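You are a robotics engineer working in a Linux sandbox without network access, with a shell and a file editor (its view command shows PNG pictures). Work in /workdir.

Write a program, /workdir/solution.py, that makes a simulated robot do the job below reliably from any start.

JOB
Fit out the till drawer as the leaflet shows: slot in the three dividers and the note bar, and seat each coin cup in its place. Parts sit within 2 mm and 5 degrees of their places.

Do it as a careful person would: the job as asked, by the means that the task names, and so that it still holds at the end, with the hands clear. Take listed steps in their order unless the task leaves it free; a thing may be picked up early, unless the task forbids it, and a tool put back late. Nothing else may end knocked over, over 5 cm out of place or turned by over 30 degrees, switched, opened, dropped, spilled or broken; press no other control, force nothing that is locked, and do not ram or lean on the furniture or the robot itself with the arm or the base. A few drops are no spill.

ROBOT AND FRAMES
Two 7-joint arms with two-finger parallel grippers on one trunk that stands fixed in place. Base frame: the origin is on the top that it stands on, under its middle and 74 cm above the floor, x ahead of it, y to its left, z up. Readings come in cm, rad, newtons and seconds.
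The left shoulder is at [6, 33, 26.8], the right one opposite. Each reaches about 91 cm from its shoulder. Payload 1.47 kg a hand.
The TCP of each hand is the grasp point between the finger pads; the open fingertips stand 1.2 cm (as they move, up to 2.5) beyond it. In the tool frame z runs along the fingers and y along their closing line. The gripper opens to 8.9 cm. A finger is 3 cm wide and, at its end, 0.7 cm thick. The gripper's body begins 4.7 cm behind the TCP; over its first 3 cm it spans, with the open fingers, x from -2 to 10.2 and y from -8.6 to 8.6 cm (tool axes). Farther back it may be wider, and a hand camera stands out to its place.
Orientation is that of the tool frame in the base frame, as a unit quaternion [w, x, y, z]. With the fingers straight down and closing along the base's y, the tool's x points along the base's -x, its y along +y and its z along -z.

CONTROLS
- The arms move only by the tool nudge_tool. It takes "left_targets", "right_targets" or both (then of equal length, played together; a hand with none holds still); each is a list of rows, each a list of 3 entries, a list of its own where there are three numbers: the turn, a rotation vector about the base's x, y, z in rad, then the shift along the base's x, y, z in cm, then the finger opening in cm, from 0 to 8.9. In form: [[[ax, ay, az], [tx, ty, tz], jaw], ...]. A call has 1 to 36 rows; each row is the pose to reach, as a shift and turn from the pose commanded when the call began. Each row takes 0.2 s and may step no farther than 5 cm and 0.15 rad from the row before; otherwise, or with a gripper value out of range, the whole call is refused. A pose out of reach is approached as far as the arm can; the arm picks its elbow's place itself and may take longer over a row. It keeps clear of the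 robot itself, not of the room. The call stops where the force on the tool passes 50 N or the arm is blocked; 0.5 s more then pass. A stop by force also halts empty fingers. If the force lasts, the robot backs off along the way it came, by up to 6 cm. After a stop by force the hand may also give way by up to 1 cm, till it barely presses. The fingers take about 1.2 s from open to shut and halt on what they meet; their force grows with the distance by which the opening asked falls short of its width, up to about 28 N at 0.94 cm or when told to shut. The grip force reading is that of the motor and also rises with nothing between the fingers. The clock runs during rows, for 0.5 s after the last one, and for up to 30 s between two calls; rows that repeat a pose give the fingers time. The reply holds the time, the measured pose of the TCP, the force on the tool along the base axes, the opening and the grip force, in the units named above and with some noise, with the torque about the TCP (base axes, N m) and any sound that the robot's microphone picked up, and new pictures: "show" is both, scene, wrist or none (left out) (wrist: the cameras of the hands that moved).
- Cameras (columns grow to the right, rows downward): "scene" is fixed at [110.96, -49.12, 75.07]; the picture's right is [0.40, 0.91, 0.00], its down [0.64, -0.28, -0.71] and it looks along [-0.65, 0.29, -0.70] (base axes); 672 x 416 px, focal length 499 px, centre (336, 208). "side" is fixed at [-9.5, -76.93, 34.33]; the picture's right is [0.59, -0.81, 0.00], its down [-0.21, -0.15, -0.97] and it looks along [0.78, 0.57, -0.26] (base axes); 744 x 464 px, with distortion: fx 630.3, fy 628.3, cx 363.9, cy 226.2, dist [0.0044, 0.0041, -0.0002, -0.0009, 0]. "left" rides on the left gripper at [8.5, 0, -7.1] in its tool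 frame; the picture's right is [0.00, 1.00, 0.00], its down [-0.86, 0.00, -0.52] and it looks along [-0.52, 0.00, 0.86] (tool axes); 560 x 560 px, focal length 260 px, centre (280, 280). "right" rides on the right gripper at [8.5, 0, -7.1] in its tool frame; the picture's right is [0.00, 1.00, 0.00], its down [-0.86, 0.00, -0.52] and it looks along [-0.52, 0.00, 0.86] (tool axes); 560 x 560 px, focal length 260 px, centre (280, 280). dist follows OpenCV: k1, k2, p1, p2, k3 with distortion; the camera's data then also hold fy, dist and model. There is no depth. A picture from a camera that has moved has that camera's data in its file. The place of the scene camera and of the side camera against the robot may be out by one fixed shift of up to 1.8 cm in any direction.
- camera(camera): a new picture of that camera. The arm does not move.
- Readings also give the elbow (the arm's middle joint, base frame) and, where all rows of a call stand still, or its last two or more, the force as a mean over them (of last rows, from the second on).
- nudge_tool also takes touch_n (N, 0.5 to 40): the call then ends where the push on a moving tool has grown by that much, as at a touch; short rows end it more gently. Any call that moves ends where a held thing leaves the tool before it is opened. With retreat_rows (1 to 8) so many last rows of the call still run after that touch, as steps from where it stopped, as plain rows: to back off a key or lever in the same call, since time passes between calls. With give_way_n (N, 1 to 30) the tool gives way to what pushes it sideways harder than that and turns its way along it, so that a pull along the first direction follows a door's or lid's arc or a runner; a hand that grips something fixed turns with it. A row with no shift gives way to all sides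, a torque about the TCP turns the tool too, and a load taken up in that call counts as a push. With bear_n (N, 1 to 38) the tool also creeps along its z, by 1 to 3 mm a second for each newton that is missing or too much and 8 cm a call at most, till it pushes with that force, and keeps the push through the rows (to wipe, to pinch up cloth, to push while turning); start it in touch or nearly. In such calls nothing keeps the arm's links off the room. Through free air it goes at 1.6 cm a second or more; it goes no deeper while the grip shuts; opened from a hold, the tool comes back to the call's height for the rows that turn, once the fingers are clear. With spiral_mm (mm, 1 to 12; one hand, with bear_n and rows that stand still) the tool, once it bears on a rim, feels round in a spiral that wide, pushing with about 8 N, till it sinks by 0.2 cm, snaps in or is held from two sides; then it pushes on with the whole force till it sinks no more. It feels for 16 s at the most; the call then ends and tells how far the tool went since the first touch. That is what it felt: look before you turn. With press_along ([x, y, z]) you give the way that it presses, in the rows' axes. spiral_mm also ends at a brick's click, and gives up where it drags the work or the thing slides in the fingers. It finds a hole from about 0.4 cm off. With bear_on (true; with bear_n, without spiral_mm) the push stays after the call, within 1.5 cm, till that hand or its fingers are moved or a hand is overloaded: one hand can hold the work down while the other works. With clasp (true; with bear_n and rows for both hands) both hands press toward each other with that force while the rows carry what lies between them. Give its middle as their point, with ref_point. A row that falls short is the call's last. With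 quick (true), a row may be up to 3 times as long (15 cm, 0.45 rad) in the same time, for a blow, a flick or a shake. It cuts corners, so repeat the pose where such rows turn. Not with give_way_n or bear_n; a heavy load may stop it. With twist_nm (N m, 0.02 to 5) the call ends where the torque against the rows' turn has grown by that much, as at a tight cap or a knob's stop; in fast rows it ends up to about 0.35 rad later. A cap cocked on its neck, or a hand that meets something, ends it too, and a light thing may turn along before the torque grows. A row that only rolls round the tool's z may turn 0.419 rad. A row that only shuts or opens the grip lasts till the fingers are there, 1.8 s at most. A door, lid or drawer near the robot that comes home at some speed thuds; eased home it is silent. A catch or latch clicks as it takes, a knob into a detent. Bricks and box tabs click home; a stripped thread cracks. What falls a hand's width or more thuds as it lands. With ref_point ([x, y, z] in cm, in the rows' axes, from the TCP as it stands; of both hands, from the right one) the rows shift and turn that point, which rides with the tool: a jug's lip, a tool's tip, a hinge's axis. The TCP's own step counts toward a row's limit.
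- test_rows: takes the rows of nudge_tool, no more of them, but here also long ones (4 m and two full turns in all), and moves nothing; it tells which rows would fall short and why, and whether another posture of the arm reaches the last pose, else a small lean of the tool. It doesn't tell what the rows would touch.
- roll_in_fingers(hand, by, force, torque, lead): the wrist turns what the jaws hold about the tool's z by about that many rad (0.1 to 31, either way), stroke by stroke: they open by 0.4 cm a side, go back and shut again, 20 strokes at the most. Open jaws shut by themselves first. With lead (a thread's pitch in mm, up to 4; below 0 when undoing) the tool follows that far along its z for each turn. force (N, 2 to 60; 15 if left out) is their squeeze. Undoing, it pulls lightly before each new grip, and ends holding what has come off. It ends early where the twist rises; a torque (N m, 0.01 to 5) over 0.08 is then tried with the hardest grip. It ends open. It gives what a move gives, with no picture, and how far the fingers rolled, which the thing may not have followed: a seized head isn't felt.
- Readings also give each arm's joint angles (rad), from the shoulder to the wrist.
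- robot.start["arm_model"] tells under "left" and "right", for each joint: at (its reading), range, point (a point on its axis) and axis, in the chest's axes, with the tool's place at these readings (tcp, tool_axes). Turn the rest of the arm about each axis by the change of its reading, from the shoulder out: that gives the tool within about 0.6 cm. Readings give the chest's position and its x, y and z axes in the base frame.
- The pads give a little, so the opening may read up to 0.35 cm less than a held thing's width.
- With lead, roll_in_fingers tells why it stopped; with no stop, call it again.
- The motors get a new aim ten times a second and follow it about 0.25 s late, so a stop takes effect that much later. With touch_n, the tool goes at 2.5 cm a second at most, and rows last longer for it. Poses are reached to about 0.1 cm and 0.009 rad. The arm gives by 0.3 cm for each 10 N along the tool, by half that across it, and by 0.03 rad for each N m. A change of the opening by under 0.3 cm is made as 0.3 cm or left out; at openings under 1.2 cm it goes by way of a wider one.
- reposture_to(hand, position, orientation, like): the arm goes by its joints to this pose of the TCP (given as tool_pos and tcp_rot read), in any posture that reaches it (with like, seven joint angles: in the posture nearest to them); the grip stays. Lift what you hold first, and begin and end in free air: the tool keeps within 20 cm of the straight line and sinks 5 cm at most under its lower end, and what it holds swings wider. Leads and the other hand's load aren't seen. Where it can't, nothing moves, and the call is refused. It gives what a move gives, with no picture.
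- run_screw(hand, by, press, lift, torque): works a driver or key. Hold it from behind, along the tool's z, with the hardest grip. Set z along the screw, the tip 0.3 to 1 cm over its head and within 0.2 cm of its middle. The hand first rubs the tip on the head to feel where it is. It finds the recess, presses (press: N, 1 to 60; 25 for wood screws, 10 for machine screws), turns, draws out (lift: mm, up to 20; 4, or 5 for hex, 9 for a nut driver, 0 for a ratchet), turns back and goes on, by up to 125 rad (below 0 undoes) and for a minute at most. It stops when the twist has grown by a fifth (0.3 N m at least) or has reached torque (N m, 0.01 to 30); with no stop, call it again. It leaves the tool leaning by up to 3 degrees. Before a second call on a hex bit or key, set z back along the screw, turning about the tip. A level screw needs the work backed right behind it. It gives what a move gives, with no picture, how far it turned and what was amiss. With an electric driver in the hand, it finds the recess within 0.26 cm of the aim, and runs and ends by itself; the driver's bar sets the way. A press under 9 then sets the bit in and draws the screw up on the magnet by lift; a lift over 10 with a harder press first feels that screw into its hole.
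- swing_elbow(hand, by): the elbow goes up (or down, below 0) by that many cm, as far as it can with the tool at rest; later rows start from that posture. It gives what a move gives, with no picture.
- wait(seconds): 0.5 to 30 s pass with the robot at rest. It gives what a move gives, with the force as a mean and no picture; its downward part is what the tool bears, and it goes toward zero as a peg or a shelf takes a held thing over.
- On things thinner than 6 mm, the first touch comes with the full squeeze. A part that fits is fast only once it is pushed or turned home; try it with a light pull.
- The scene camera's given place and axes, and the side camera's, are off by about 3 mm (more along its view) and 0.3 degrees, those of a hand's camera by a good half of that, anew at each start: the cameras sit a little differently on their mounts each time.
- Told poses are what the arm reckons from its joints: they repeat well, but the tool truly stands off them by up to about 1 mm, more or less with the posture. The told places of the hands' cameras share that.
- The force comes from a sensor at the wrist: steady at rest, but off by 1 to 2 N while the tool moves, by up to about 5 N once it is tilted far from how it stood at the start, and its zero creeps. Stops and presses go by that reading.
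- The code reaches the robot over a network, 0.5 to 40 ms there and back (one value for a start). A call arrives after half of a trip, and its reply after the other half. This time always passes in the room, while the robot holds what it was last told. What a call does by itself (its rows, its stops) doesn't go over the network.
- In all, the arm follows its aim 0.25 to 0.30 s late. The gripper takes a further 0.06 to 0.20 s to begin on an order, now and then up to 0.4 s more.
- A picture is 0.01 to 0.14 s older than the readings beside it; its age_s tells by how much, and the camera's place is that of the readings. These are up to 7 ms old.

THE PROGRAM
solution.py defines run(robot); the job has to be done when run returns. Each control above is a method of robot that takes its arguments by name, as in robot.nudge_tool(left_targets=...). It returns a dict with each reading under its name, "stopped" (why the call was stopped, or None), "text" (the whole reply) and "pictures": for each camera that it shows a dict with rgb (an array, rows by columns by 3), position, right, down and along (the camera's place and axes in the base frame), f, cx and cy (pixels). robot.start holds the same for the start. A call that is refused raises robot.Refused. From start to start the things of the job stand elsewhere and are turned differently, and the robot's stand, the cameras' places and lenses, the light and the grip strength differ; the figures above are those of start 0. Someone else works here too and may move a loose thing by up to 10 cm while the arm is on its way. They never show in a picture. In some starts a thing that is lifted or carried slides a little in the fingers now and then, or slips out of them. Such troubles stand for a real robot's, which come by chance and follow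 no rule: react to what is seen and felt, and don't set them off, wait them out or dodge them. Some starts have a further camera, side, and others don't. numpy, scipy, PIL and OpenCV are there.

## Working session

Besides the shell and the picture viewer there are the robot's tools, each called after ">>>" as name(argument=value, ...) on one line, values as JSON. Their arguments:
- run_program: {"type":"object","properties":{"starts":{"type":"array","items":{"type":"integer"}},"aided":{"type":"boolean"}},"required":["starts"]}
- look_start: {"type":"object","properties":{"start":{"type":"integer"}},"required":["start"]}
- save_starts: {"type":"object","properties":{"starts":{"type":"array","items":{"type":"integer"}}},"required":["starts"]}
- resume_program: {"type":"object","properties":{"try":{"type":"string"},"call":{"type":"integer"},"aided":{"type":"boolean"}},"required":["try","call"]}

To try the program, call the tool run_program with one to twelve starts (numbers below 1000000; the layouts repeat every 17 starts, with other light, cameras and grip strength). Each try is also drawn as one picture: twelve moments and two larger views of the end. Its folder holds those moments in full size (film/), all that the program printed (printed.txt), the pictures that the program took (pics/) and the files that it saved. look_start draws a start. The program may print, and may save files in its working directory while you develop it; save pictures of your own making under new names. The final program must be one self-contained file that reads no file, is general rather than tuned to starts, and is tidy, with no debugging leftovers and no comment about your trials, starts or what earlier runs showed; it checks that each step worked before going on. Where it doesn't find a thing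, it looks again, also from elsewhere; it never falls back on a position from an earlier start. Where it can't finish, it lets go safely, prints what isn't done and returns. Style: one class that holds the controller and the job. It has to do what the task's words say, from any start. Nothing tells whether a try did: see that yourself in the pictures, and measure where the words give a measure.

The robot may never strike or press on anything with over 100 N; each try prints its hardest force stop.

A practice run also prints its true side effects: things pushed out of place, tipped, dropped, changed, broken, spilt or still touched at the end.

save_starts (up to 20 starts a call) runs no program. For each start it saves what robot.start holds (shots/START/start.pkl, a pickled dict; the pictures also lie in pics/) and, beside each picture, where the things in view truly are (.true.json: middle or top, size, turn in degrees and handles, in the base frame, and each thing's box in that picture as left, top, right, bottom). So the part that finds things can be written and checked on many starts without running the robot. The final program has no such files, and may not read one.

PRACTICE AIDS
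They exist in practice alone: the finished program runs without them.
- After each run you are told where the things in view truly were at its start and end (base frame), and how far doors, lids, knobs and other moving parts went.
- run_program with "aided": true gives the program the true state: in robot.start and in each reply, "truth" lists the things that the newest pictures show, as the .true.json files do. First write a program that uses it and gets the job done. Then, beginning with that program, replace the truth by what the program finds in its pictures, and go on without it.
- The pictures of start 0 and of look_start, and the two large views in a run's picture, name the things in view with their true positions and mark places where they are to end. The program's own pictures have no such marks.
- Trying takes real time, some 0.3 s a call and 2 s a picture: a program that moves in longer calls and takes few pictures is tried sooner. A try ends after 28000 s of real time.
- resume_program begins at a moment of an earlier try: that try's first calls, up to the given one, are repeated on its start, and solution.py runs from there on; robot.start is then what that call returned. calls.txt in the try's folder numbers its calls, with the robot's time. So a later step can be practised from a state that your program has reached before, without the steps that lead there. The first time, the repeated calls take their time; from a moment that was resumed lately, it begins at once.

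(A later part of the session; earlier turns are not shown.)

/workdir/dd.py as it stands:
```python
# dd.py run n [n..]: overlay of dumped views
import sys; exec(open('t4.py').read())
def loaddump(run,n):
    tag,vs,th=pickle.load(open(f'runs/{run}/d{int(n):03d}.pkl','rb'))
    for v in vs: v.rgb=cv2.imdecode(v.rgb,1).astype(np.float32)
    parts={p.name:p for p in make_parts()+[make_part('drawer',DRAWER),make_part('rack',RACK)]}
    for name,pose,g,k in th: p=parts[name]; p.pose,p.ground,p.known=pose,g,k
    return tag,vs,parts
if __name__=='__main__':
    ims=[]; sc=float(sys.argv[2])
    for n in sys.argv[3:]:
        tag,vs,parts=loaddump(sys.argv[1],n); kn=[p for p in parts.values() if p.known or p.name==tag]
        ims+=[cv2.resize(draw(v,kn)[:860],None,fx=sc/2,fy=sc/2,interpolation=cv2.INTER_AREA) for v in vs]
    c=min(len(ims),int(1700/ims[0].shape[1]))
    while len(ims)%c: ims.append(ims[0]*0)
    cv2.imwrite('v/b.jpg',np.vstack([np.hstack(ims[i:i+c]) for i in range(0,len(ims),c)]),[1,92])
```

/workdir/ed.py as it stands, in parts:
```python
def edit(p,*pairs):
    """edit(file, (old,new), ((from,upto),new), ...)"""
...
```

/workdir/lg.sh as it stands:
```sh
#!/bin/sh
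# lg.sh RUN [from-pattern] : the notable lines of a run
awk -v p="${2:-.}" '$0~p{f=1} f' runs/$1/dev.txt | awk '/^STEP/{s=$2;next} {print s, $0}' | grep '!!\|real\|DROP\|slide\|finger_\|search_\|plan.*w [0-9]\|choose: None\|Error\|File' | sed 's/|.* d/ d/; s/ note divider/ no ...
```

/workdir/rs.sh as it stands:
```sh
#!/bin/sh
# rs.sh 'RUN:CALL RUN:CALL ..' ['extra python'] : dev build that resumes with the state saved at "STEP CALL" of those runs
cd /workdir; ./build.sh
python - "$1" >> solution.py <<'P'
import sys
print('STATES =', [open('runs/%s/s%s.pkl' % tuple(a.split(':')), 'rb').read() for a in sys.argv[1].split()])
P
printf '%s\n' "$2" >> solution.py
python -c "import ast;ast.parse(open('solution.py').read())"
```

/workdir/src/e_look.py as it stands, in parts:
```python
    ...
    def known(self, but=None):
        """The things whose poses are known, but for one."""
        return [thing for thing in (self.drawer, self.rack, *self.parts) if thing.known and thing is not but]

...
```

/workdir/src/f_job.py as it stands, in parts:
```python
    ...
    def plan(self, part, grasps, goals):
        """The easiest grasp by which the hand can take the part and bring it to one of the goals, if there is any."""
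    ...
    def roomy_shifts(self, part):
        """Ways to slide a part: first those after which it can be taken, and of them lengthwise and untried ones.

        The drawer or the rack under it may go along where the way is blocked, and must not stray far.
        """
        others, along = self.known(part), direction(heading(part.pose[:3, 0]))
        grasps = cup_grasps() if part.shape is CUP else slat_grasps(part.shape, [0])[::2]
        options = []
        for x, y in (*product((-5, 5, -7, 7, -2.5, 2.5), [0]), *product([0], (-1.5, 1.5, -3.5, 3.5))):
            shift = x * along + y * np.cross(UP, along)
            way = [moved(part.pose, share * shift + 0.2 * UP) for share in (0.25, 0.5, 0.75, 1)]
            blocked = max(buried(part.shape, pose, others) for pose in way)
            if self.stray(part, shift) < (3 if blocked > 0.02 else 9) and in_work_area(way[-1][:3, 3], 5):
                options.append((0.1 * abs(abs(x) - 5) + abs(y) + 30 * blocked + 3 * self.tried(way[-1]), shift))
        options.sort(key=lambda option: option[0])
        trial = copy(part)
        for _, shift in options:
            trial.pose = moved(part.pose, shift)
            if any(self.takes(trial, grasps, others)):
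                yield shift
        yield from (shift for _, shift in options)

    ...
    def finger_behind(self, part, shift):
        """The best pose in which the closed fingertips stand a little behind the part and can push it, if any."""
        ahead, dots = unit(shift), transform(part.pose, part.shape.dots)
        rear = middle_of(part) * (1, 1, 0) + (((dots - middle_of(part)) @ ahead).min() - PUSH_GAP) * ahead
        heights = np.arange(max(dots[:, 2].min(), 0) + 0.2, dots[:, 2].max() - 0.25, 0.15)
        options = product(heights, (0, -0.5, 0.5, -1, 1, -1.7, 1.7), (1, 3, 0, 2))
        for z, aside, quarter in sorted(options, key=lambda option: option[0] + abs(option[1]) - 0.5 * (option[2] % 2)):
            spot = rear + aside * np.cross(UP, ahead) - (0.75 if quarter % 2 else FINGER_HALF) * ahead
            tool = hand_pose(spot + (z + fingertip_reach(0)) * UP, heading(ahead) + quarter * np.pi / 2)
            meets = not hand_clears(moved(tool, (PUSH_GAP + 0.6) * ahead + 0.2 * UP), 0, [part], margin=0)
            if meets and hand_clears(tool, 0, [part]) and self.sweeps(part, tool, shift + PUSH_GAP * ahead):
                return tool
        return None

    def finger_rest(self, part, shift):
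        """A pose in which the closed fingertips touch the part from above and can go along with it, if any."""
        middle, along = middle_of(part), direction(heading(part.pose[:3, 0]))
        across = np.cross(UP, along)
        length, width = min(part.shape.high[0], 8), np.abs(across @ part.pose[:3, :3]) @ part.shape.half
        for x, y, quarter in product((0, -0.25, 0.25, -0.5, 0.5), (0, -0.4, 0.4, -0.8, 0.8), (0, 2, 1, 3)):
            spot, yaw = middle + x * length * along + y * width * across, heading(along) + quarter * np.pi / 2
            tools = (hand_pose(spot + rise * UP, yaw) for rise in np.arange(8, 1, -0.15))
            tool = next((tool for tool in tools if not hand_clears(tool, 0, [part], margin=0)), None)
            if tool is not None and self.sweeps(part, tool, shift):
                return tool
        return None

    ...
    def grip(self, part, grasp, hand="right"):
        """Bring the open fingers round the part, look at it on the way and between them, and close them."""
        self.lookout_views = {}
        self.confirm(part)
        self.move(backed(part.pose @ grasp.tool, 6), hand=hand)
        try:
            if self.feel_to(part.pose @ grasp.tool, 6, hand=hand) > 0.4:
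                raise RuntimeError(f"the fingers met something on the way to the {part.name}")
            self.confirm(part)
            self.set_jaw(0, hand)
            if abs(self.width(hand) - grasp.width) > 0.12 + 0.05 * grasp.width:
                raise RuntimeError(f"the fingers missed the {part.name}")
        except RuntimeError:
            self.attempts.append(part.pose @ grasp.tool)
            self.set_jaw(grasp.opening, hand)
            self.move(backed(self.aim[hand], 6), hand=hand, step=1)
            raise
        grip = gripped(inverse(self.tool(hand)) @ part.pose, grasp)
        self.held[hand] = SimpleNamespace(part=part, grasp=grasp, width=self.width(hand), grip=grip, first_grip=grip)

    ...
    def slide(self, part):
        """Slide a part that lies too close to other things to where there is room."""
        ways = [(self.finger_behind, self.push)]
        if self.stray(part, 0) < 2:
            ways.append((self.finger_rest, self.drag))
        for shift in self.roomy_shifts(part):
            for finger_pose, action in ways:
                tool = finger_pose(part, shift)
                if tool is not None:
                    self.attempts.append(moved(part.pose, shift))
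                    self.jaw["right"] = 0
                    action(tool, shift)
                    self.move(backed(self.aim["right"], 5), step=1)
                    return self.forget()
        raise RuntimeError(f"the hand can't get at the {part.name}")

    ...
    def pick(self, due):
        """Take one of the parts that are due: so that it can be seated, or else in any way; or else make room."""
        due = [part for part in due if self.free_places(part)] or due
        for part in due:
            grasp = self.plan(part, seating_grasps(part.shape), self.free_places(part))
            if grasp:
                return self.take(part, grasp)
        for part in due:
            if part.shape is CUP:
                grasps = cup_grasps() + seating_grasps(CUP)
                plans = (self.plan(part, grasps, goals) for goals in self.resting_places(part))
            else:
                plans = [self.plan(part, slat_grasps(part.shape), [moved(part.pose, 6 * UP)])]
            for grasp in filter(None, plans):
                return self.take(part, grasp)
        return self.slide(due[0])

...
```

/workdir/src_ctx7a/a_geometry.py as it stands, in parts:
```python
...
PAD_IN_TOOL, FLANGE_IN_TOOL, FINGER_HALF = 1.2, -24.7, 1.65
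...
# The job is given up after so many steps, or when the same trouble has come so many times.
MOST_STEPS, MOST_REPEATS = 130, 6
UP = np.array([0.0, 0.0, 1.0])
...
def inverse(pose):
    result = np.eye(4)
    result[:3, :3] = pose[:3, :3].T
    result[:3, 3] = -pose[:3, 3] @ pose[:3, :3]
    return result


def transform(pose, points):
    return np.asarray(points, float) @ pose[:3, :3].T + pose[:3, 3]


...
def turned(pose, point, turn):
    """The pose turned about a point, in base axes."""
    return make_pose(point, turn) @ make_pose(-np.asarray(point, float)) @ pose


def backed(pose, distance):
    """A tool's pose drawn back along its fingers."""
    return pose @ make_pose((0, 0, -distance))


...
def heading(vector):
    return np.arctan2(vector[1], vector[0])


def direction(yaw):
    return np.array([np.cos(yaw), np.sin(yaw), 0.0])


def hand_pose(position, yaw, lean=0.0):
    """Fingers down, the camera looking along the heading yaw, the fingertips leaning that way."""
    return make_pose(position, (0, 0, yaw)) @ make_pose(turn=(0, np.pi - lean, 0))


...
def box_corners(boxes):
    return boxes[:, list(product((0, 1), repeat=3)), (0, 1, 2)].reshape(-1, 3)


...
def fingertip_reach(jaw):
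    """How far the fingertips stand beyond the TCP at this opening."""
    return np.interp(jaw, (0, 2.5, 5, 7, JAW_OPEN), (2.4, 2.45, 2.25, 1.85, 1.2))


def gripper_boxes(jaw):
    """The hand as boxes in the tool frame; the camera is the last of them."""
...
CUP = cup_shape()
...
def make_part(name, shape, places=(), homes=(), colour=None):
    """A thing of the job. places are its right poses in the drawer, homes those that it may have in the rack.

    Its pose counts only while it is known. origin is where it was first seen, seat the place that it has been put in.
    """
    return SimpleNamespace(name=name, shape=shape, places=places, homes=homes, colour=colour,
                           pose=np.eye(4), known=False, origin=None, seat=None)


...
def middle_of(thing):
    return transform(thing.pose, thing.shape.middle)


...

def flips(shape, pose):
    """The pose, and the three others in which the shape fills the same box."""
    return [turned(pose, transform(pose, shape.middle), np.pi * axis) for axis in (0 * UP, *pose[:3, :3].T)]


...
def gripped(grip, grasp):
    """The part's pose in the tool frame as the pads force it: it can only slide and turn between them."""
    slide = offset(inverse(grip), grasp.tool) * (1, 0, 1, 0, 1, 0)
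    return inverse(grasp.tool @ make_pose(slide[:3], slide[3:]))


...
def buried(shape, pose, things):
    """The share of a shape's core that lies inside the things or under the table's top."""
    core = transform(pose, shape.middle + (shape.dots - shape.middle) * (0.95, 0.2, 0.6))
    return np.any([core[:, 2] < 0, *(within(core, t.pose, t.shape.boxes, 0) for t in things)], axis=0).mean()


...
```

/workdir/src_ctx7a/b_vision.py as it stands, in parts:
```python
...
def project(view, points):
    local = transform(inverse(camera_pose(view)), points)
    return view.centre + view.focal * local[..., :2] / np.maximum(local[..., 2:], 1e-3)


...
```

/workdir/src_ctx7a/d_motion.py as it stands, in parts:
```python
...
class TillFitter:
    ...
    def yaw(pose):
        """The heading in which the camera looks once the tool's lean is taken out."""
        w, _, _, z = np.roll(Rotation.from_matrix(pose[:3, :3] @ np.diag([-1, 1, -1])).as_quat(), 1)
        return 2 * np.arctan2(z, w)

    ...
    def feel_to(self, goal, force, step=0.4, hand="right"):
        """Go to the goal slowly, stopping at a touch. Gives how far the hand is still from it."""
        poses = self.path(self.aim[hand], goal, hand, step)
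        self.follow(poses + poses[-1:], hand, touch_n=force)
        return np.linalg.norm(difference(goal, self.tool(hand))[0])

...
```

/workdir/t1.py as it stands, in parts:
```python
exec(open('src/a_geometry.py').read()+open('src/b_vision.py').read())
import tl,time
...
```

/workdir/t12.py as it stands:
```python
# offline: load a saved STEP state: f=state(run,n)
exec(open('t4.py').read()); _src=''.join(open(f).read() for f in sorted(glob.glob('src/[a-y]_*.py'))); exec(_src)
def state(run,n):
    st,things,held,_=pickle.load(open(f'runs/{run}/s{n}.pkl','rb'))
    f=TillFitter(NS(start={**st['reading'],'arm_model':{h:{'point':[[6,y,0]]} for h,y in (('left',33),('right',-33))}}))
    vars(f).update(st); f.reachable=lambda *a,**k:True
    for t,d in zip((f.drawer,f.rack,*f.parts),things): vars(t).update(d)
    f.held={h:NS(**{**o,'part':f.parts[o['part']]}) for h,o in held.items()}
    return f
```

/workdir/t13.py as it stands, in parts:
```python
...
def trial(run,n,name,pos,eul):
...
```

```bash
cd /workdir; ./lg.sh 036_start11 'DROP note bar' | head -30; echo; ./lg.sh 036_start5 'DROP red' | cut -c1-130 | head -70; ls runs/036_start11/film | tail -4
```

```text
 DROP note bar at row 2 of 18
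 [184] !! nudge: the note bar slipped out of the fingers  d24
149 [216] search_slat: note bar (40, -9) 0.89 [ 39.93 -20.61   1.14] [ 10.3   0.7 -89.2] d25
149 [216] finger_behind: [ 0.1 -7.   0. ] [38.8 -7.4  4.4]
149 [238] slide: note bar F [0.0, 0.3, 0.2]
169 [266] search_slat: note bar (40, -31) 0.95 [ 39.79 -20.51   1.05] [ -0.4  -0.7 -89. ] d26
169 [266] finger_behind: [ 0.1 -7.   0. ] None
169 [266] finger_rest: [ 0.1 -7.   0. ] [ 39.3 -20.5   4.2]
169 [284] slide: note bar F [-0.2, 0.4, 0.3]
185 [310] search_slat: note bar (40, -31) 0.91 [ 39.96 -25.14   0.64] [ 1.5  1.1 90.1] d27
185 [310] finger_behind: [ 0. -5.  0.] None
185 [310] finger_rest: [ 0. -5.  0.] None
185 [310] finger_behind: [ 0. -7.  0.] None
185 [310] finger_rest: [ 0. -7.  0.] None
185 [310] finger_behind: [ 0.  -2.5  0. ] None
185 [310] finger_rest: [ 0.  -2.5  0. ] None
185 [310] finger_behind: [1.5 0.  0. ] None
185 [310] finger_rest: [1.5 0.  0. ] None
185 [310] finger_behind: [ 0. -5.  0.] None
185 [310] finger_rest: [ 0. -5.  0.] None
185 [310] finger_behind: [-0.  5.  0.] [ 40.  -39.3   2.6]
185 [336] slide: note bar F [0.0, 0.2, 0.4]
203 [361] search_slat: note bar (40, -31) 0.86 [ 39.95 -20.2    0.59] [ -1.4  -1.3 -89.7] d28
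203 [374] search_slat: note bar (40, -20) 0.78 [ 40.1  -20.2    1.06] [  4.2   1.8 -90.2] d29
203 [385] search_slat: note bar (28, -21) 0.88 [ 40.08 -20.2    0.66] [  0.7  -0.4 -89.9] d30
203 [385] finger_behind: [ 0. -7.  0.] None
203 [385] finger_rest: [ 0. -7.  0.] None
203 [385] finger_behind: [-0.  5. -0.] None
203 [385] finger_rest: [-0.  5. -0.] None
203 [385] finger_behind: [ 0. -5.  0.] None

 DROP red cup at row 9 of 21
 [437] !! nudge: the red cup slipped out of the fingers  d48
279 [457] search_cup: red cup (53, -19) 0.58 [ 65.02 -15.77   3.46] [42.3 83.1 43.5] d49
279 [473] search_cup: red cup (65, -9) 0.77 [ 64.85 -16.02   3.32] [-83.6  86.2 -83. ] d50
279 [489] search_cup: red cup (65, -16) 0.89 [ 64.83 -15.97   3.34] [129.6  89.4 130.4] d51
279 [499] search_cup: yellow cup (84, -31) 0.98 [ 77.18 -34.41   3.6 ] [-0.3 -0.5  8.2] d52
279 [506] search_cup: blue cup (77, -22) 0.97 [ 75.05 -23.02   3.63] [-0.2  0.1 -6.8] d53
279 [506] plan: yellow cup tool [-0.2  0.   3.9] z [ 0.2   0.   -0.98] w 0.5/1.9
329 [534] plan: blue cup tool [-0.2  0.   3.9] z [ 0.2   0.   -0.98] w 0.5/1.9
337 DROP blue cup at row 2 of 19
337 [549] !! nudge: the blue cup slipped out of the fingers  d62
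346 [570] search_cup: red cup (65, -9) 0.76 [ 64.83 -16.02   3.35] [-91.2  86.  -90. ] d63
346 [586] search_cup: red cup (65, -16) 0.88 [ 64.83 -15.93   3.35] [155.5  89.3 156.4] d64
346 [595] search_cup: blue cup (77, -22) 0.98 [ 73.3  -24.73   3.61] [  0.4   0.5 178.8] d65
346 [595] plan: blue cup tool [0.1 0.  3.9] z [-0.1  0.  -1. ] w 0.5/1.9
387 [634] plan: red cup tool [-3.   2.5  1.7] z [1. 0. 0.] w 3.4/4.4
387 [654] !! grip: the fingers met something on the way to the red cup  d74
407 [677] search_cup: red cup (65, -9) 0.85 [ 64.87 -15.94   3.33] [-71.1  88.4 -70.1] d75
407 [693] search_cup: red cup (65, -16) 0.89 [ 64.83 -15.91   3.36] [151.   89.2 152.1] d76
407 [703] plan: red cup tool [-3.   2.5  1.7] z [1. 0. 0.] w 3.4/4.4
407 [720] !! grip: the fingers met something on the way to the red cup  d78
440 [744] search_cup: red cup (65, -9) 0.75 [ 64.83 -16.01   3.35] [-92.8  85.5 -91.6] d79
440 [760] search_cup: red cup (65, -16) 0.89 [ 64.84 -15.93   3.38] [154.1  89.2 155.3] d80
440 [770] plan: red cup tool [-3.   2.5  1.7] z [1. 0. 0.] w 3.4/4.4
440 [791] !! grip: the fingers met something on the way to the red cup  d82
474 [814] search_cup: red cup (65, -9) 0.75 [ 64.89 -15.96   3.34] [-76.6  87.3 -75.6] d83
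474 [830] search_cup: red cup (65, -16) 0.86 [ 64.85 -15.91   3.37] [162.1  89.2 163.2] d84
474 [846] search_cup: red cup (53, -19) 0.83 [ 64.85 -15.9    3.36] [39.7 88.9 40.8] d85
474 [856] plan: red cup tool [-3.   2.5  1.7] z [1. 0. 0.] w 3.4/4.4
474 [873] !! grip: the fingers met something on the way to the red cup  d87
514 [898] search_cup: red cup (65, -9) 0.71 [ 64.81 -16.07   3.42] [-100.9   84.1  -99.2] d88
514 [914] search_cup: red cup (65, -16) 0.89 [ 64.85 -15.92   3.36] [136.7  89.4 137.9] d89
514 [923] plan: red cup tool [-3.   2.5  1.7] z [1. 0. 0.] w 3.4/4.4
514 [945] !! grip: the fingers met something on the way to the red cup  d91
548 [968] search_cup: red cup (65, -9) 0.87 [ 64.83 -15.94   3.31] [-95.6  88.7 -94.5] d92
548 [984] search_cup: red cup (65, -16) 0.87 [ 64.84 -15.93   3.36] [155.6  89.3 156.8] d93
548 [994] plan: red cup tool [-3.   2.5  1.7] z [1. 0. 0.] w 3.4/4.4
548 [1011] !! grip: the fingers met something on the way to the red cup  d95
548 real 1306 cpu 184
08_474s.png
09_659s.png
10_741s.png
11_823s.png
```

View /workdir/runs/036_start11/film.png

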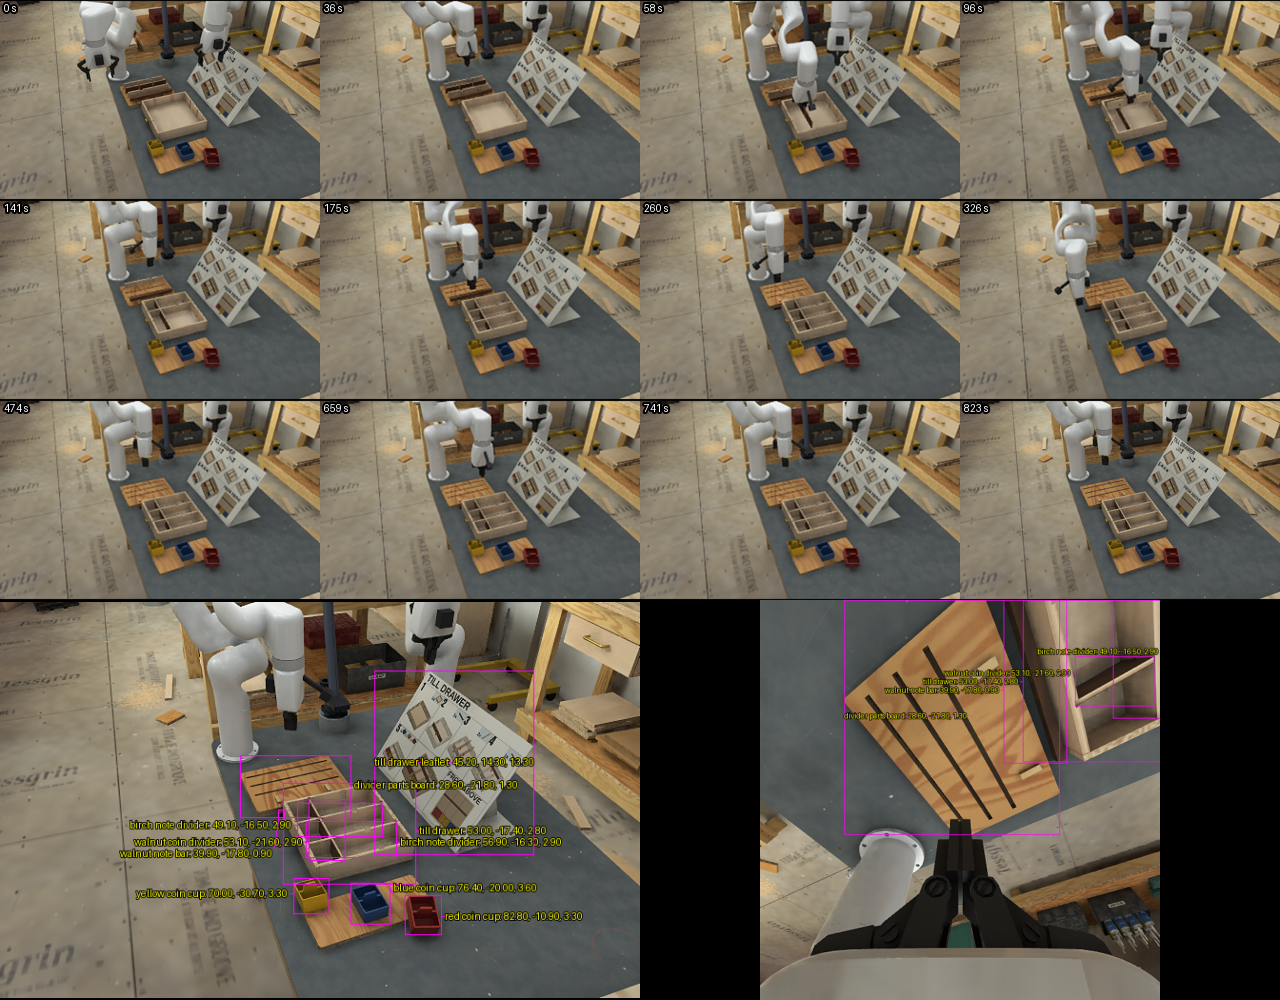

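```bash
cd /workdir; sed -n '/STEP 387/,/STEP 440/p' runs/036_start5/dev.txt | grep -v 'travel\|park' | cut -c1-170; python dd.py 036_start5 1.0 73 74
```

```text
STEP 387
[626] plan: red cup None
[634] find_rack: [ 29.48 -20.29   1.29] [ 0.2  0.1 -3.3] [1, 1, 1, 1, 1, 1, 1]
[634] plan: red cup None
[634] plan: red cup None
[634] plan: red cup tool [-3.   2.5  1.7] z [1. 0. 0.] w 3.4/4.4
[647] confirm: red cup [ 64.78 -15.92   3.26] [-154.3   89.1 -153.7] 0.80 d73
[651] feel_to: short 0.87 F [0.4, 0.3, 0.4] T [-0.06, 0.03, -0.03] w 4.41 stopped in row 16 (rig
[652] set_jaw: right 4.4 -> 4.41 F [0.2, 0.6, 0.0] [0.0, 0.1, 0.2]
[654] !! grip: the fingers met something on the way to the red cup | None w 4.41 [ 64.19 -13.27  13.13] [-0.379, 0.874, 1.042, 1.466, -0.775, 1.258, -0.831] d74
[660] reposture: right [ 48.   -25.02  28.01] [0.089, -0.173, 0.093, 2.077, 0.016, 1.232, 0.18]
STEP 405
STEP 407
[677] search_cup: red cup (65, -9) 0.85 [ 64.87 -15.94   3.33] [-71.1  88.4 -70.1] d75
[693] search_cup: red cup (65, -16) 0.89 [ 64.83 -15.91   3.36] [151.   89.2 152.1] d76
[693] plan: red cup None
[703] find_rack: [ 29.47 -20.31   1.28] [ 0.2  0.1 -3.3] [1, 1, 1, 1, 1, 1, 1]
[703] plan: red cup None
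[703] plan: red cup None
[703] plan: red cup tool [-3.   2.5  1.7] z [1. 0. 0.] w 3.4/4.4
[713] confirm: red cup [ 64.8  -15.96   3.25] [136.4  89.  137.7] 0.89 d77
[718] feel_to: short 0.85 F [-0.1, 0.4, 0.8] T [-0.03, 0.02, 0.0] w 4.41 stopped in row 16 (rig
[718] set_jaw: right 4.4 -> 4.41 F [0.0, 0.4, 0.7] [0.1, 0.2, 0.3]
[720] !! grip: the fingers met something on the way to the red cup | None w 4.41 [ 64.19 -13.55  13.15] [-0.267, 0.744, 0.805, 1.492, -0.545, 1.152, 2.18] d78
[727] reposture: right [ 47.98 -25.05  27.98] [0.087, -0.173, 0.091, 2.077, 0.021, 1.234, 0.166]
STEP 438
STEP 440
```

View /workdir/v/b.jpg

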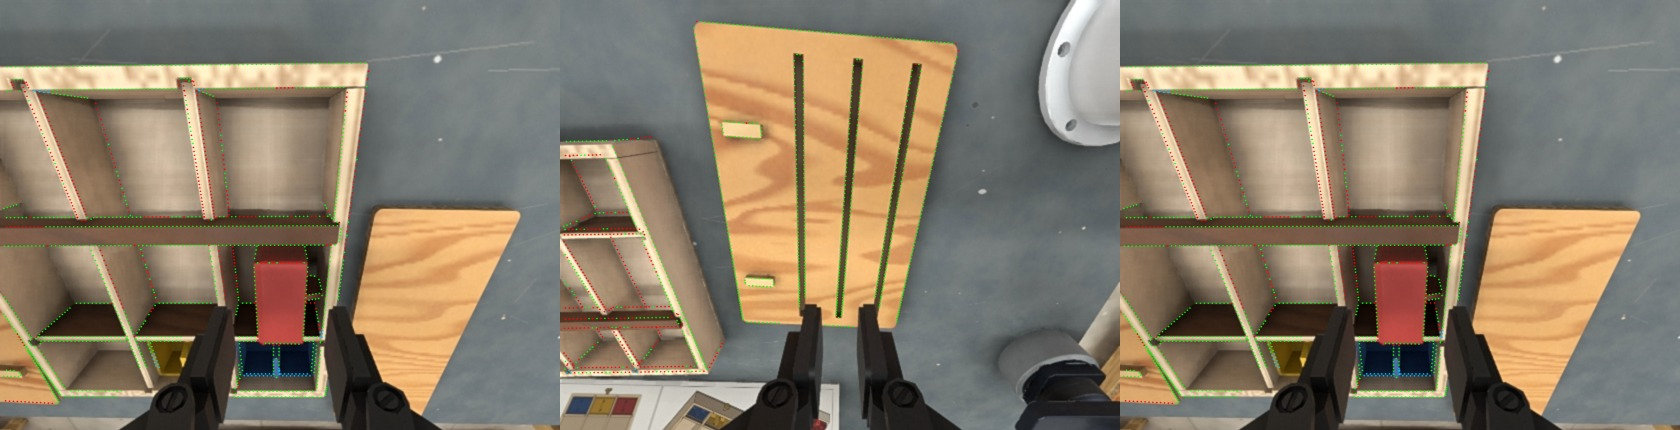

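```bash
cd /workdir; cat > t19.py <<'E'
import sys; exec(open('dd.py').read().split("if __name__")[0])
ims=[]
for run,n in (('036_start5',73),('036_start5',49)):
    tag,vs,parts=loaddump(run,n); v=vs[-1]
    im=cv2.resize((255*(v.rgb.clip(0,255)/255)**0.55).astype(np.uint8)[:,:,::-1],None,fx=4,fy=4,interpolation=cv2.INTER_CUBIC)
    pose,boxes=v.hands[1]
    for b in boxes[:8]:
        c=box_corners(b[None]); px=(project(v,transform(pose,c))+0.5)*4
        for a in range(4,8):
            for s in (1,2):
                if not a&s: cv2.line(im,tuple(np.int32(px[a])),tuple(np.int32(px[a+s])),(0,255,0),1)
    ims.append(im[1480:2240,700:1540])
cv2.imwrite('v/b.jpg',np.hstack(ims),[1,92])
E
python t19.py
```

```text
(no output)
```

View /workdir/v/b.jpg

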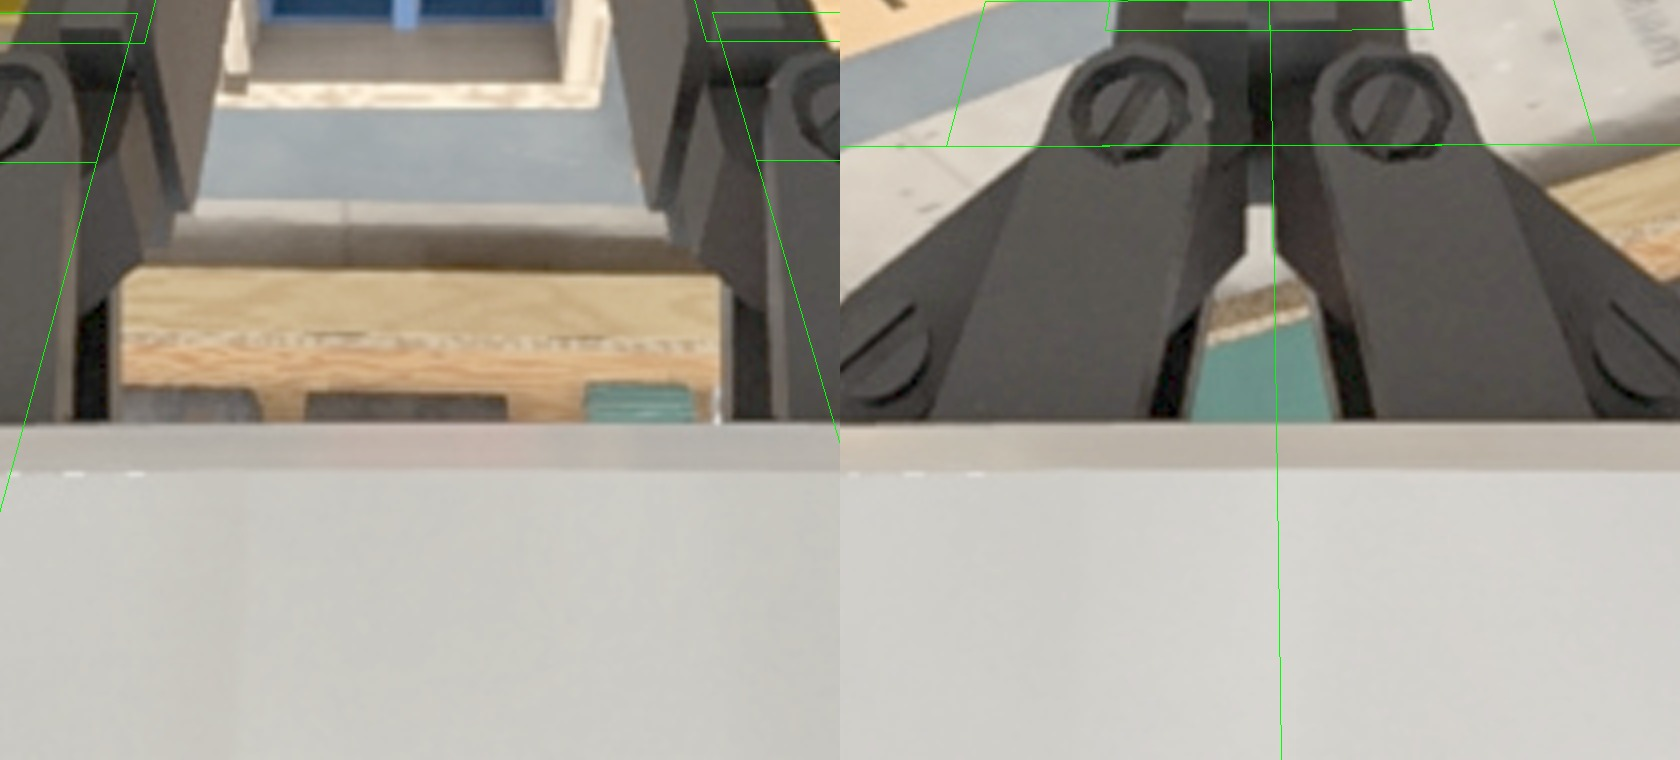

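```bash
cd /workdir; sed -i 's/im\[1480:2240,700:1540\]/im[1050:1650,700:1540]/' t19.py; python t19.py
```

```text
(no output)
```

View /workdir/v/b.jpg

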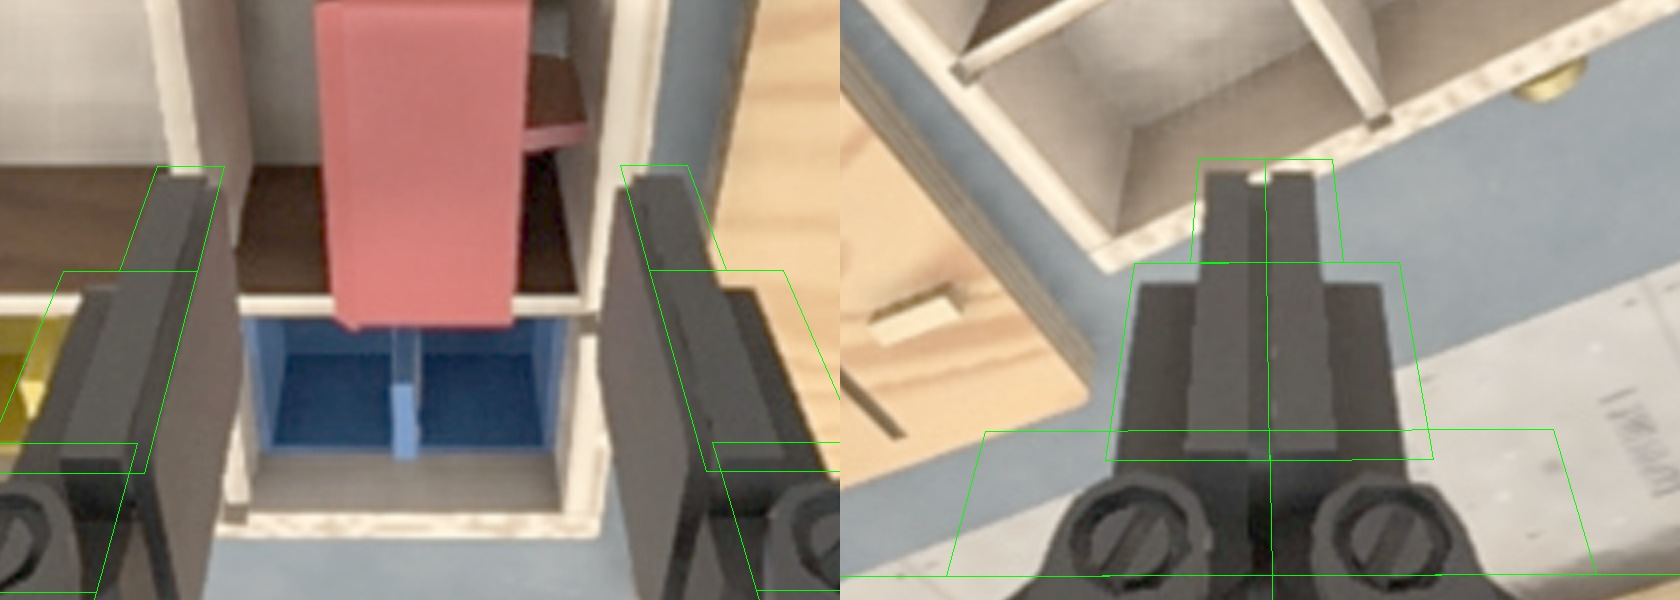

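```bash
cd /workdir; cat > t20.py <<'E'
exec(open('t12.py').read()); np.set_printoptions(precision=2,suppress=True,linewidth=160)
f=state('036_start5',407); red=f.parts[4]
for a in f.attempts: print(a[:3,3],a[:3,2],a[:3,1])
tool=f.attempts[-1]; print('red',middle_of(red),red.pose[:3,:3])
f=state('036_start5',387)
for back in (0.86,0.5,0):
  t=backed(tool,back)
  for th in (f.drawer,*f.parts[:4],red,*f.parts[5:]):
    for i,b in enumerate(gripper_boxes(4.4)):
        g=np.stack(np.meshgrid(*[np.linspace(lo,hi,12) for lo,hi in zip(*b)]),-1).reshape(-1,3)
        loc=transform(inverse(th.pose)@t,g)[:,None]
        d=np.linalg.norm(np.maximum(np.maximum(th.shape.boxes[:,0]-loc,loc-th.shape.boxes[:,1]),0),axis=2).min()
        if d<0.5: print(back,th.name,i,round(d,2))
E
python t20.py; grep -a "stopped in row 16" runs/036_start5/dev.txt | cut -c1-120; sed -n '/STEP 474/,$p' runs/036_start5/dev.txt | grep 'feel_to\|!!' | cut -c1-150
```

```text
[ 64.09 -13.4    6.25] [-0.01 -0.01 -1.  ] [ 1.    0.01 -0.01]
red [ 64.78 -15.92   3.26] [[-0.01 -0.01  1.  ]
 [-0.01  1.    0.01]
 [-1.   -0.01 -0.01]]
0.86 drawer 4 0.2
0.86 note bar 0 0.48
0.86 red cup 0 0.5
0.5 drawer 4 0.2
0.5 note bar 0 0.48
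0.5 red cup 0 0.5
0 drawer 4 0.2
0 drawer 5 0.19
0 note bar 0 0.48
0 note bar 1 0.48
0 red cup 0 0.5
0 red cup 1 0.5
[651] feel_to: short 0.87 F [0.4, 0.3, 0.4] T [-0.06, 0.03, -0.03] w 4.41 stopped in row 16 (rig
[718] feel_to: short 0.85 F [-0.1, 0.4, 0.8] T [-0.03, 0.02, 0.0] w 4.41 stopped in row 16 (rig
[788] feel_to: short 0.86 F [0.0, 0.6, 1.0] T [-0.09, -0.02, -0.02] w 4.37 stopped in row 16 (rig
[942] feel_to: short 0.85 F [-0.2, 0.6, 0.9] T [-0.09, 0.02, -0.01] w 4.37 stopped in row 16 (rig
[1008] feel_to: short 0.89 F [0.2, 0.6, 1.6] T [-0.08, 0.01, -0.03] w 4.41 stopped in row 16 (rig
[870] feel_to: short 0.84 F [0.4, 0.4, 1.3] T [-0.08, 0.05, -0.01] w 4.37 stopped in row 15 (rig
[873] !! grip: the fingers met something on the way to the red cup | None w 4.37 [ 64.08 -13.5   13.35] [-2.162, -0.787, 2.215, 1.503, 0.682, 1.189, 1
[942] feel_to: short 0.85 F [-0.2, 0.6, 0.9] T [-0.09, 0.02, -0.01] w 4.37 stopped in row 16 (rig
[945] !! grip: the fingers met something on the way to the red cup | None w 4.37 [ 64.18 -13.44  13.17] [-0.223, 0.716, 0.747, 1.499, -0.517, 1.134, -
[1008] feel_to: short 0.89 F [0.2, 0.6, 1.6] T [-0.08, 0.01, -0.03] w 4.41 stopped in row 16 (rig
[1011] !! grip: the fingers met something on the way to the red cup | None w 4.41 [ 64.24 -13.48  13.17] [-0.281, 0.757, 0.833, 1.487, -0.571, 1.162, 
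```

```bash
cd /workdir; python - <<'E'
from ed import edit
edit('a_geometry.py',
('MOST_STEPS, MOST_REPEATS = 130, 6','MOST_STEPS, MOST_REPEATS = 130, 8'),
('''    Its pose counts only while it is known. origin is where it was first seen, seat the place that it has been put in.
''','''    Its pose counts only while it is known. origin is where it was first seen, seat the place that it has been put in,
    and misses how often in a row the fingers have failed to get it.
'''),
('known=False, origin=None, seat=None)','known=False, origin=None, seat=None, misses=0)'))
edit('f_job.py',
('''        """The best pose in which the closed fingertips stand a little behind the part and can push it, if any."""
''','''        """The best pose in which the closed fingertips stand a little behind the part and can push it, if any.

        The hand may lean sideways, to get down beside a wall.
        """
'''),
('''        options = product(heights, (0, -0.5, 0.5, -1, 1, -1.7, 1.7), (1, 3, 0, 2))
        for z, aside, quarter in sorted(options, key=lambda option: option[0] + abs(option[1]) - 0.5 * (option[2] % 2)):
            spot = rear + aside * np.cross(UP, ahead) - (0.75 if quarter % 2 else FINGER_HALF) * ahead
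            tool = hand_pose(spot + (z + fingertip_reach(0)) * UP, heading(ahead) + quarter * np.pi / 2)
''','''        options = product(heights, (0, -0.5, 0.5, -1, 1, -1.7, 1.7), (0, -0.35, 0.35), (1, 3, 0, 2))
        for z, aside, lean, quarter in sorted(options, key=lambda option: np.abs(option[:3]).sum() - option[3] % 2 / 2):
            tip = rear + z * UP + aside * np.cross(UP, ahead) - (0.75 if quarter % 2 else FINGER_HALF) * ahead
            upright = hand_pose(tip + fingertip_reach(0) * UP, heading(ahead) + quarter * np.pi / 2)
            tool = turned(upright, tip, lean * ahead)
'''),
('''            if self.feel_to(part.pose @ grasp.tool, 6, hand=hand) > 0.4:''','''            if self.feel_to(part.pose @ grasp.tool, 6, hand=hand) > 1.1:'''),
('''            self.attempts.append(part.pose @ grasp.tool)
''','''            part.misses += 1
            self.attempts.append(part.pose @ grasp.tool)
'''),
('''        grip = gripped(inverse(self.tool(hand)) @ part.pose, grasp)
''','''        part.misses = 0
        grip = gripped(inverse(self.tool(hand)) @ part.pose, grasp)
'''),
('''        ways = [(self.finger_behind, self.push)]
''','''        part.misses = 0
        ways = [(self.finger_behind, self.push)]
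'''),
('''        for part in due:
            grasp = self.plan(part, seating''','''        hopeful = [part for part in due if part.misses < 3]
        for part in hopeful:
            grasp = self.plan(part, seating'''),
('''        for part in due:
            if part.shape is CUP:''','''        for part in hopeful:
            if part.shape is CUP:'''),
('others, along = self.known(part), direction(heading(part.pose[:3, 0]))','others, along = self.known(part), lengthwise(part)'),
('middle, along = middle_of(part), direction(heading(part.pose[:3, 0]))','middle, along = middle_of(part), lengthwise(part)'))
edit('a_geometry.py',
('''def flips(shape, pose):''','''def lengthwise(part):
    """The level direction of the part's x, or of its y where x points up or down."""
    return direction(heading(part.pose[:3, int(abs(part.pose[2, 0]) > 0.7)]))


def flips(shape, pose):'''))
E
cat t13.py; awk 'length>120' src/[a-y]*.py
```

```text
# offline: slide plans from saved states
exec(open('t12.py').read()); import time
np.set_printoptions(precision=2,suppress=True)
def trial(run,n,name,pos,eul):
    f=state(run,n); p=[q for q in f.parts if name in q.name][0]
    for t in (f.drawer,f.rack,*f.parts):
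        if t.origin is None and t.pose[:3,3].any(): t.origin=t.pose[:3,3]
    print(run,n,[(q.name[:6],q.known) for q in f.parts[:4]])
    if pos is not None:
        p.pose=make_pose(pos,Rotation.from_euler('xyz',eul,True).as_rotvec())@make_pose(-p.shape.middle); p.known=True
    f.parts[3].known=True
    t=time.time()
    for i,s in enumerate(islice(f.roomy_shifts(p),4)):
        a=f.finger_behind(p,s); print(s,None if a is None else (a[:3,3],round(f.yaw(a),2)),round(time.time()-t,1))
if __name__=='__main__':
    trial('029_start2',108,'second',None,None)
    trial('029_start2',207,'second',[34.26,-21.77,2.45],[-71.4,0,-86])
    trial('029_start13',38,'coin',[33.42,-20.78,3.41],[-53.5,0.3,-94.6])
    trial('029_start13',56,'coin',[33.38,-19.3,2.7],[-65.3,0.2,-92])
    trial('029_start16',54,'coin',[31.74,-21.26,3.87],[29.8,0.1,-89.6])
```

```bash
cd /workdir; cat > t21.py <<'E'
exec(open('t13.py').read().split("if __name__")[0].replace("round(f.yaw(a),2)","round(f.yaw(a),2),a[:3,2]"))
trial('036_start11',149,'bar',[39.93,-20.61,1.14],[10.3,0.7,-89.2])
trial('036_start11',185,'bar',[39.96,-25.14,0.64],[1.5,1.1,90.1])
trial('036_start11',185,'bar',[39.96,-25.14,0.9],[0,0,90.1])
trial('036_start11',203,'bar',[39.9,-17.8,0.9],[0,0,90.1])
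trial('029_start2',207,'second',[34.26,-21.77,2.45],[-71.4,0,-86])
f=state('036_start5',387); p=f.parts[4]
for s in islice(f.roomy_shifts(p),5):
    a=f.finger_behind(p,s); b=f.finger_rest(p,s); print(s,None if a is None else a[:3,3],None if b is None else b[:3,3])
E
python t21.py; grep -n "STEP 149" -A12 runs/036_start11/dev.txt | cut -c1-140 | head -30
```

```text
036_start11 149 [('coin d', True), ('first ', True), ('second', True), ('note b', False)]
[ 0.1 -7.   0. ] (array([38.41, -6.52,  3.06]), np.float64(1.58), array([ 0.34,  0.  , -0.94])) 0.6
[1.5  0.02 0.  ] None 1.9
[-0.07  5.   -0.  ] None 3.5
[ 0.07 -5.    0.  ] (array([38.41, -6.52,  3.06]), np.float64(1.58), array([ 0.34,  0.  , -0.94])) 3.8
036_start11 185 [('coin d', True), ('first ', True), ('second', True), ('note b', False)]
[ 0.01 -5.    0.  ] (array([ 38.61, -11.03,   3.05]), np.float64(-1.57), array([ 0.34,  0.  , -0.94])) 0.5
[ 0.01 -7.    0.  ] (array([ 38.61, -11.03,   3.05]), np.float64(-1.57), array([ 0.34,  0.  , -0.94])) 0.8
[ 0.  -2.5  0. ] (array([ 38.61, -11.03,   3.05]), np.float64(-1.57), array([ 0.34,  0.  , -0.94])) 1.2
[1.5 0.  0. ] None 2.0
036_start11 185 [('coin d', True), ('first ', True), ('second', True), ('note b', False)]
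[ 0.01 -5.    0.  ] (array([ 38.61, -11.04,   3.05]), np.float64(-1.57), array([ 0.34,  0.  , -0.94])) 0.5
[ 0.01 -7.    0.  ] (array([ 38.61, -11.04,   3.05]), np.float64(-1.57), array([ 0.34,  0.  , -0.94])) 0.9
[ 0.  -2.5  0. ] (array([ 38.61, -11.04,   3.05]), np.float64(-1.57), array([ 0.34,  0.  , -0.94])) 1.3
[1.5 0.  0. ] None 2.2
036_start11 203 [('coin d', True), ('first ', True), ('second', True), ('note b', False)]
[-0.01  5.    0.  ] None 1.2
[-0.01  7.    0.  ] None 2.1
[ 0.01 -5.    0.  ] (array([38.55, -3.7 ,  2.9 ]), np.float64(1.57), array([ 0.34,  0.  , -0.94])) 2.7
[-0.01  5.    0.  ] None 3.6
029_start2 207 [('coin d', True), ('first ', True), ('second', False), ('note b', False)]
[-0.35  4.99 -0.  ] (array([ 35.22, -35.54,   4.35]), np.float64(1.64), array([-0.,  0., -1.])) 0.4
[-0.49  6.98 -0.  ] (array([ 35.22, -35.54,   4.35]), np.float64(1.64), array([-0.,  0., -1.])) 1.2
[ 0.49 -6.98  0.  ] (array([33.3 , -8.  ,  4.35]), np.float64(-1.5), array([ 0., -0., -1.])) 1.4
[-0.35  4.99 -0.  ] (array([ 35.22, -35.54,   4.35]), np.float64(1.64), array([-0.,  0., -1.])) 2.2
[ 0.04 -2.5   0.  ] None [ 64.83 -15.93   8.35]
[-0.04  2.5   0.  ] [ 64.91 -20.92   7.85] [ 64.83 -15.93   8.35]
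[ 0.04 -2.5   0.  ] None [ 64.83 -15.93   8.35]
[-0.04  2.5   0.  ] [ 64.91 -20.92   7.85] [ 64.83 -15.93   8.35]
[-1.5  -0.02  0.  ] None [ 64.83 -15.93   8.35]
118:STEP 149
119-[206] reposture: right [ 48.04 -24.93  28.01] [0.065, -0.168, 0.117, 2.07, 0.017, 1.237, 0.175]
120-[210] travel: [40. -8. 19.] [ 0.1 -0.1  0.5  2.3  0.1  1.   2.2] roll 2.2
121-[214] travel: [39. -9. 19.] [ 0.2 -0.2  0.4  2.3  0.1  1.   0.6] roll 0.6
122-[216] travel: [ 39. -10.  19.] [ 0.3 -0.2  0.3  2.3  0.1  1.  -0.5] roll -0.5
123-[216] search_slat: note bar (40, -9) 0.89 [ 39.93 -20.61   1.14] [ 10.3   0.7 -89.2] d25
124-[216] plan: note bar None
125-[216] plan: note bar None
126-[216] finger_behind: [ 0.1 -7.   0. ] [38.8 -7.4  4.4]
127-[227] travel: [39. -7.  9.] [ 0.4  0.   0.2  2.4 -0.   0.7 -2.5] roll -2.5
128-[231] feel_to: short 0.03 F [0.1, 0.4, 0.3] T [-0.05, 0.03, 0.01] w 0.0 
129-[236] feel_to: short 0.07 F [0.0, 0.2, 0.2] T [-0.03, 0.03, 0.0] w 0.0 
130-[238] slide: note bar F [0.0, 0.3, 0.2]
```

```bash
cd /workdir; python - <<'E'
from ed import edit
edit('a_geometry.py',
('''    core = transform(pose, shape.middle + (shape.dots - shape.middle) * (0.95, 0.2, 0.6))
''','''    core = transform(pose, shape.middle + (shape.dots - shape.middle) * (0.9 if shape is CUP else (0.95, 0.2, 0.6)))
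'''))
E
python t21.py | tail -5; awk 'length>120' src/[a-y]*.py; ./rs.sh '036_start11:149 036_start5:387'
```

```text
[-0.04  2.5   0.  ] [ 64.91 -20.92   7.85] [ 64.83 -15.93   8.35]
[ 0.04 -2.5   0.  ] None [ 64.83 -15.93   8.35]
[-0.04  2.5   0.  ] [ 64.91 -20.92   7.85] [ 64.83 -15.93   8.35]
[-1.5  -0.02  0.  ] None [ 64.83 -15.93   8.35]
[ 0.04 -2.5   0.  ] None [ 64.83 -15.93   8.35]
1915 solution.py
```

>>> resume_program(try="036_start11", call=149)

```text
start 11: the program ran to its end; ended at 590 s after 276 calls; force stops 0; side effects: none; picture: runs/037_start11/film.png
truly, at the start (base frame, cm): till drawer middle [52.9, -17.4, 2.8], turned 1.0 degrees; walnut coin divider middle [26.4, -21.9, 2.9], turned 93.0 degrees; birch note divider middle [22.1, -22.1, 2.9], turned 93.0 degrees; birch note divider middle [30.7, -21.7, 2.9], turned -87.0 degrees; walnut note bar middle [35.1, -21.5, 3.5], turned 93.0 degrees; red coin cup middle [82.8, -10.9, 3.3], turned -15.0 degrees; yellow coin cup middle [70.0, -30.7, 3.3], turned 179.0 degrees; blue coin cup middle [76.4, -20.0, 3.6], turned 3.0 degrees; till drawer leaflet middle [45.2, 14.3, 13.3], turned 4.0 degrees; divider parts board middle [28.6, -21.8, 1.3], turned 3.0 degrees; coin cup board middle [76.4, -20.0, 0.6], turned 3.0 degrees
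truly, at the end (base frame, cm): till drawer middle [53.0, -17.4, 2.8], turned 1.0 degrees; walnut coin divider middle [53.1, -21.6, 2.9], turned 1.0 degrees; birch note divider middle [56.9, -16.3, 2.9], turned 91.0 degrees; birch note divider middle [49.1, -16.4, 2.9], turned 91.0 degrees; walnut note bar middle [52.9, -12.4, 5.2], turned -179.0 degrees; red coin cup middle [45.3, -24.8, 3.0], turned 1.0 degrees; yellow coin cup middle [53.2, -24.7, 3.0], turned -179.0 degrees; blue coin cup middle [61.0, -24.5, 3.0], turned 1.0 degrees; divider parts board middle [28.6, -21.8, 1.3], turned 3.0 degrees; till drawer leaflet middle [45.2, 14.3, 13.3], turned 4.0 degrees; coin cup board middle [76.4, -20.0, 0.6], turned 3.0 degrees
the note bar would not go in
```

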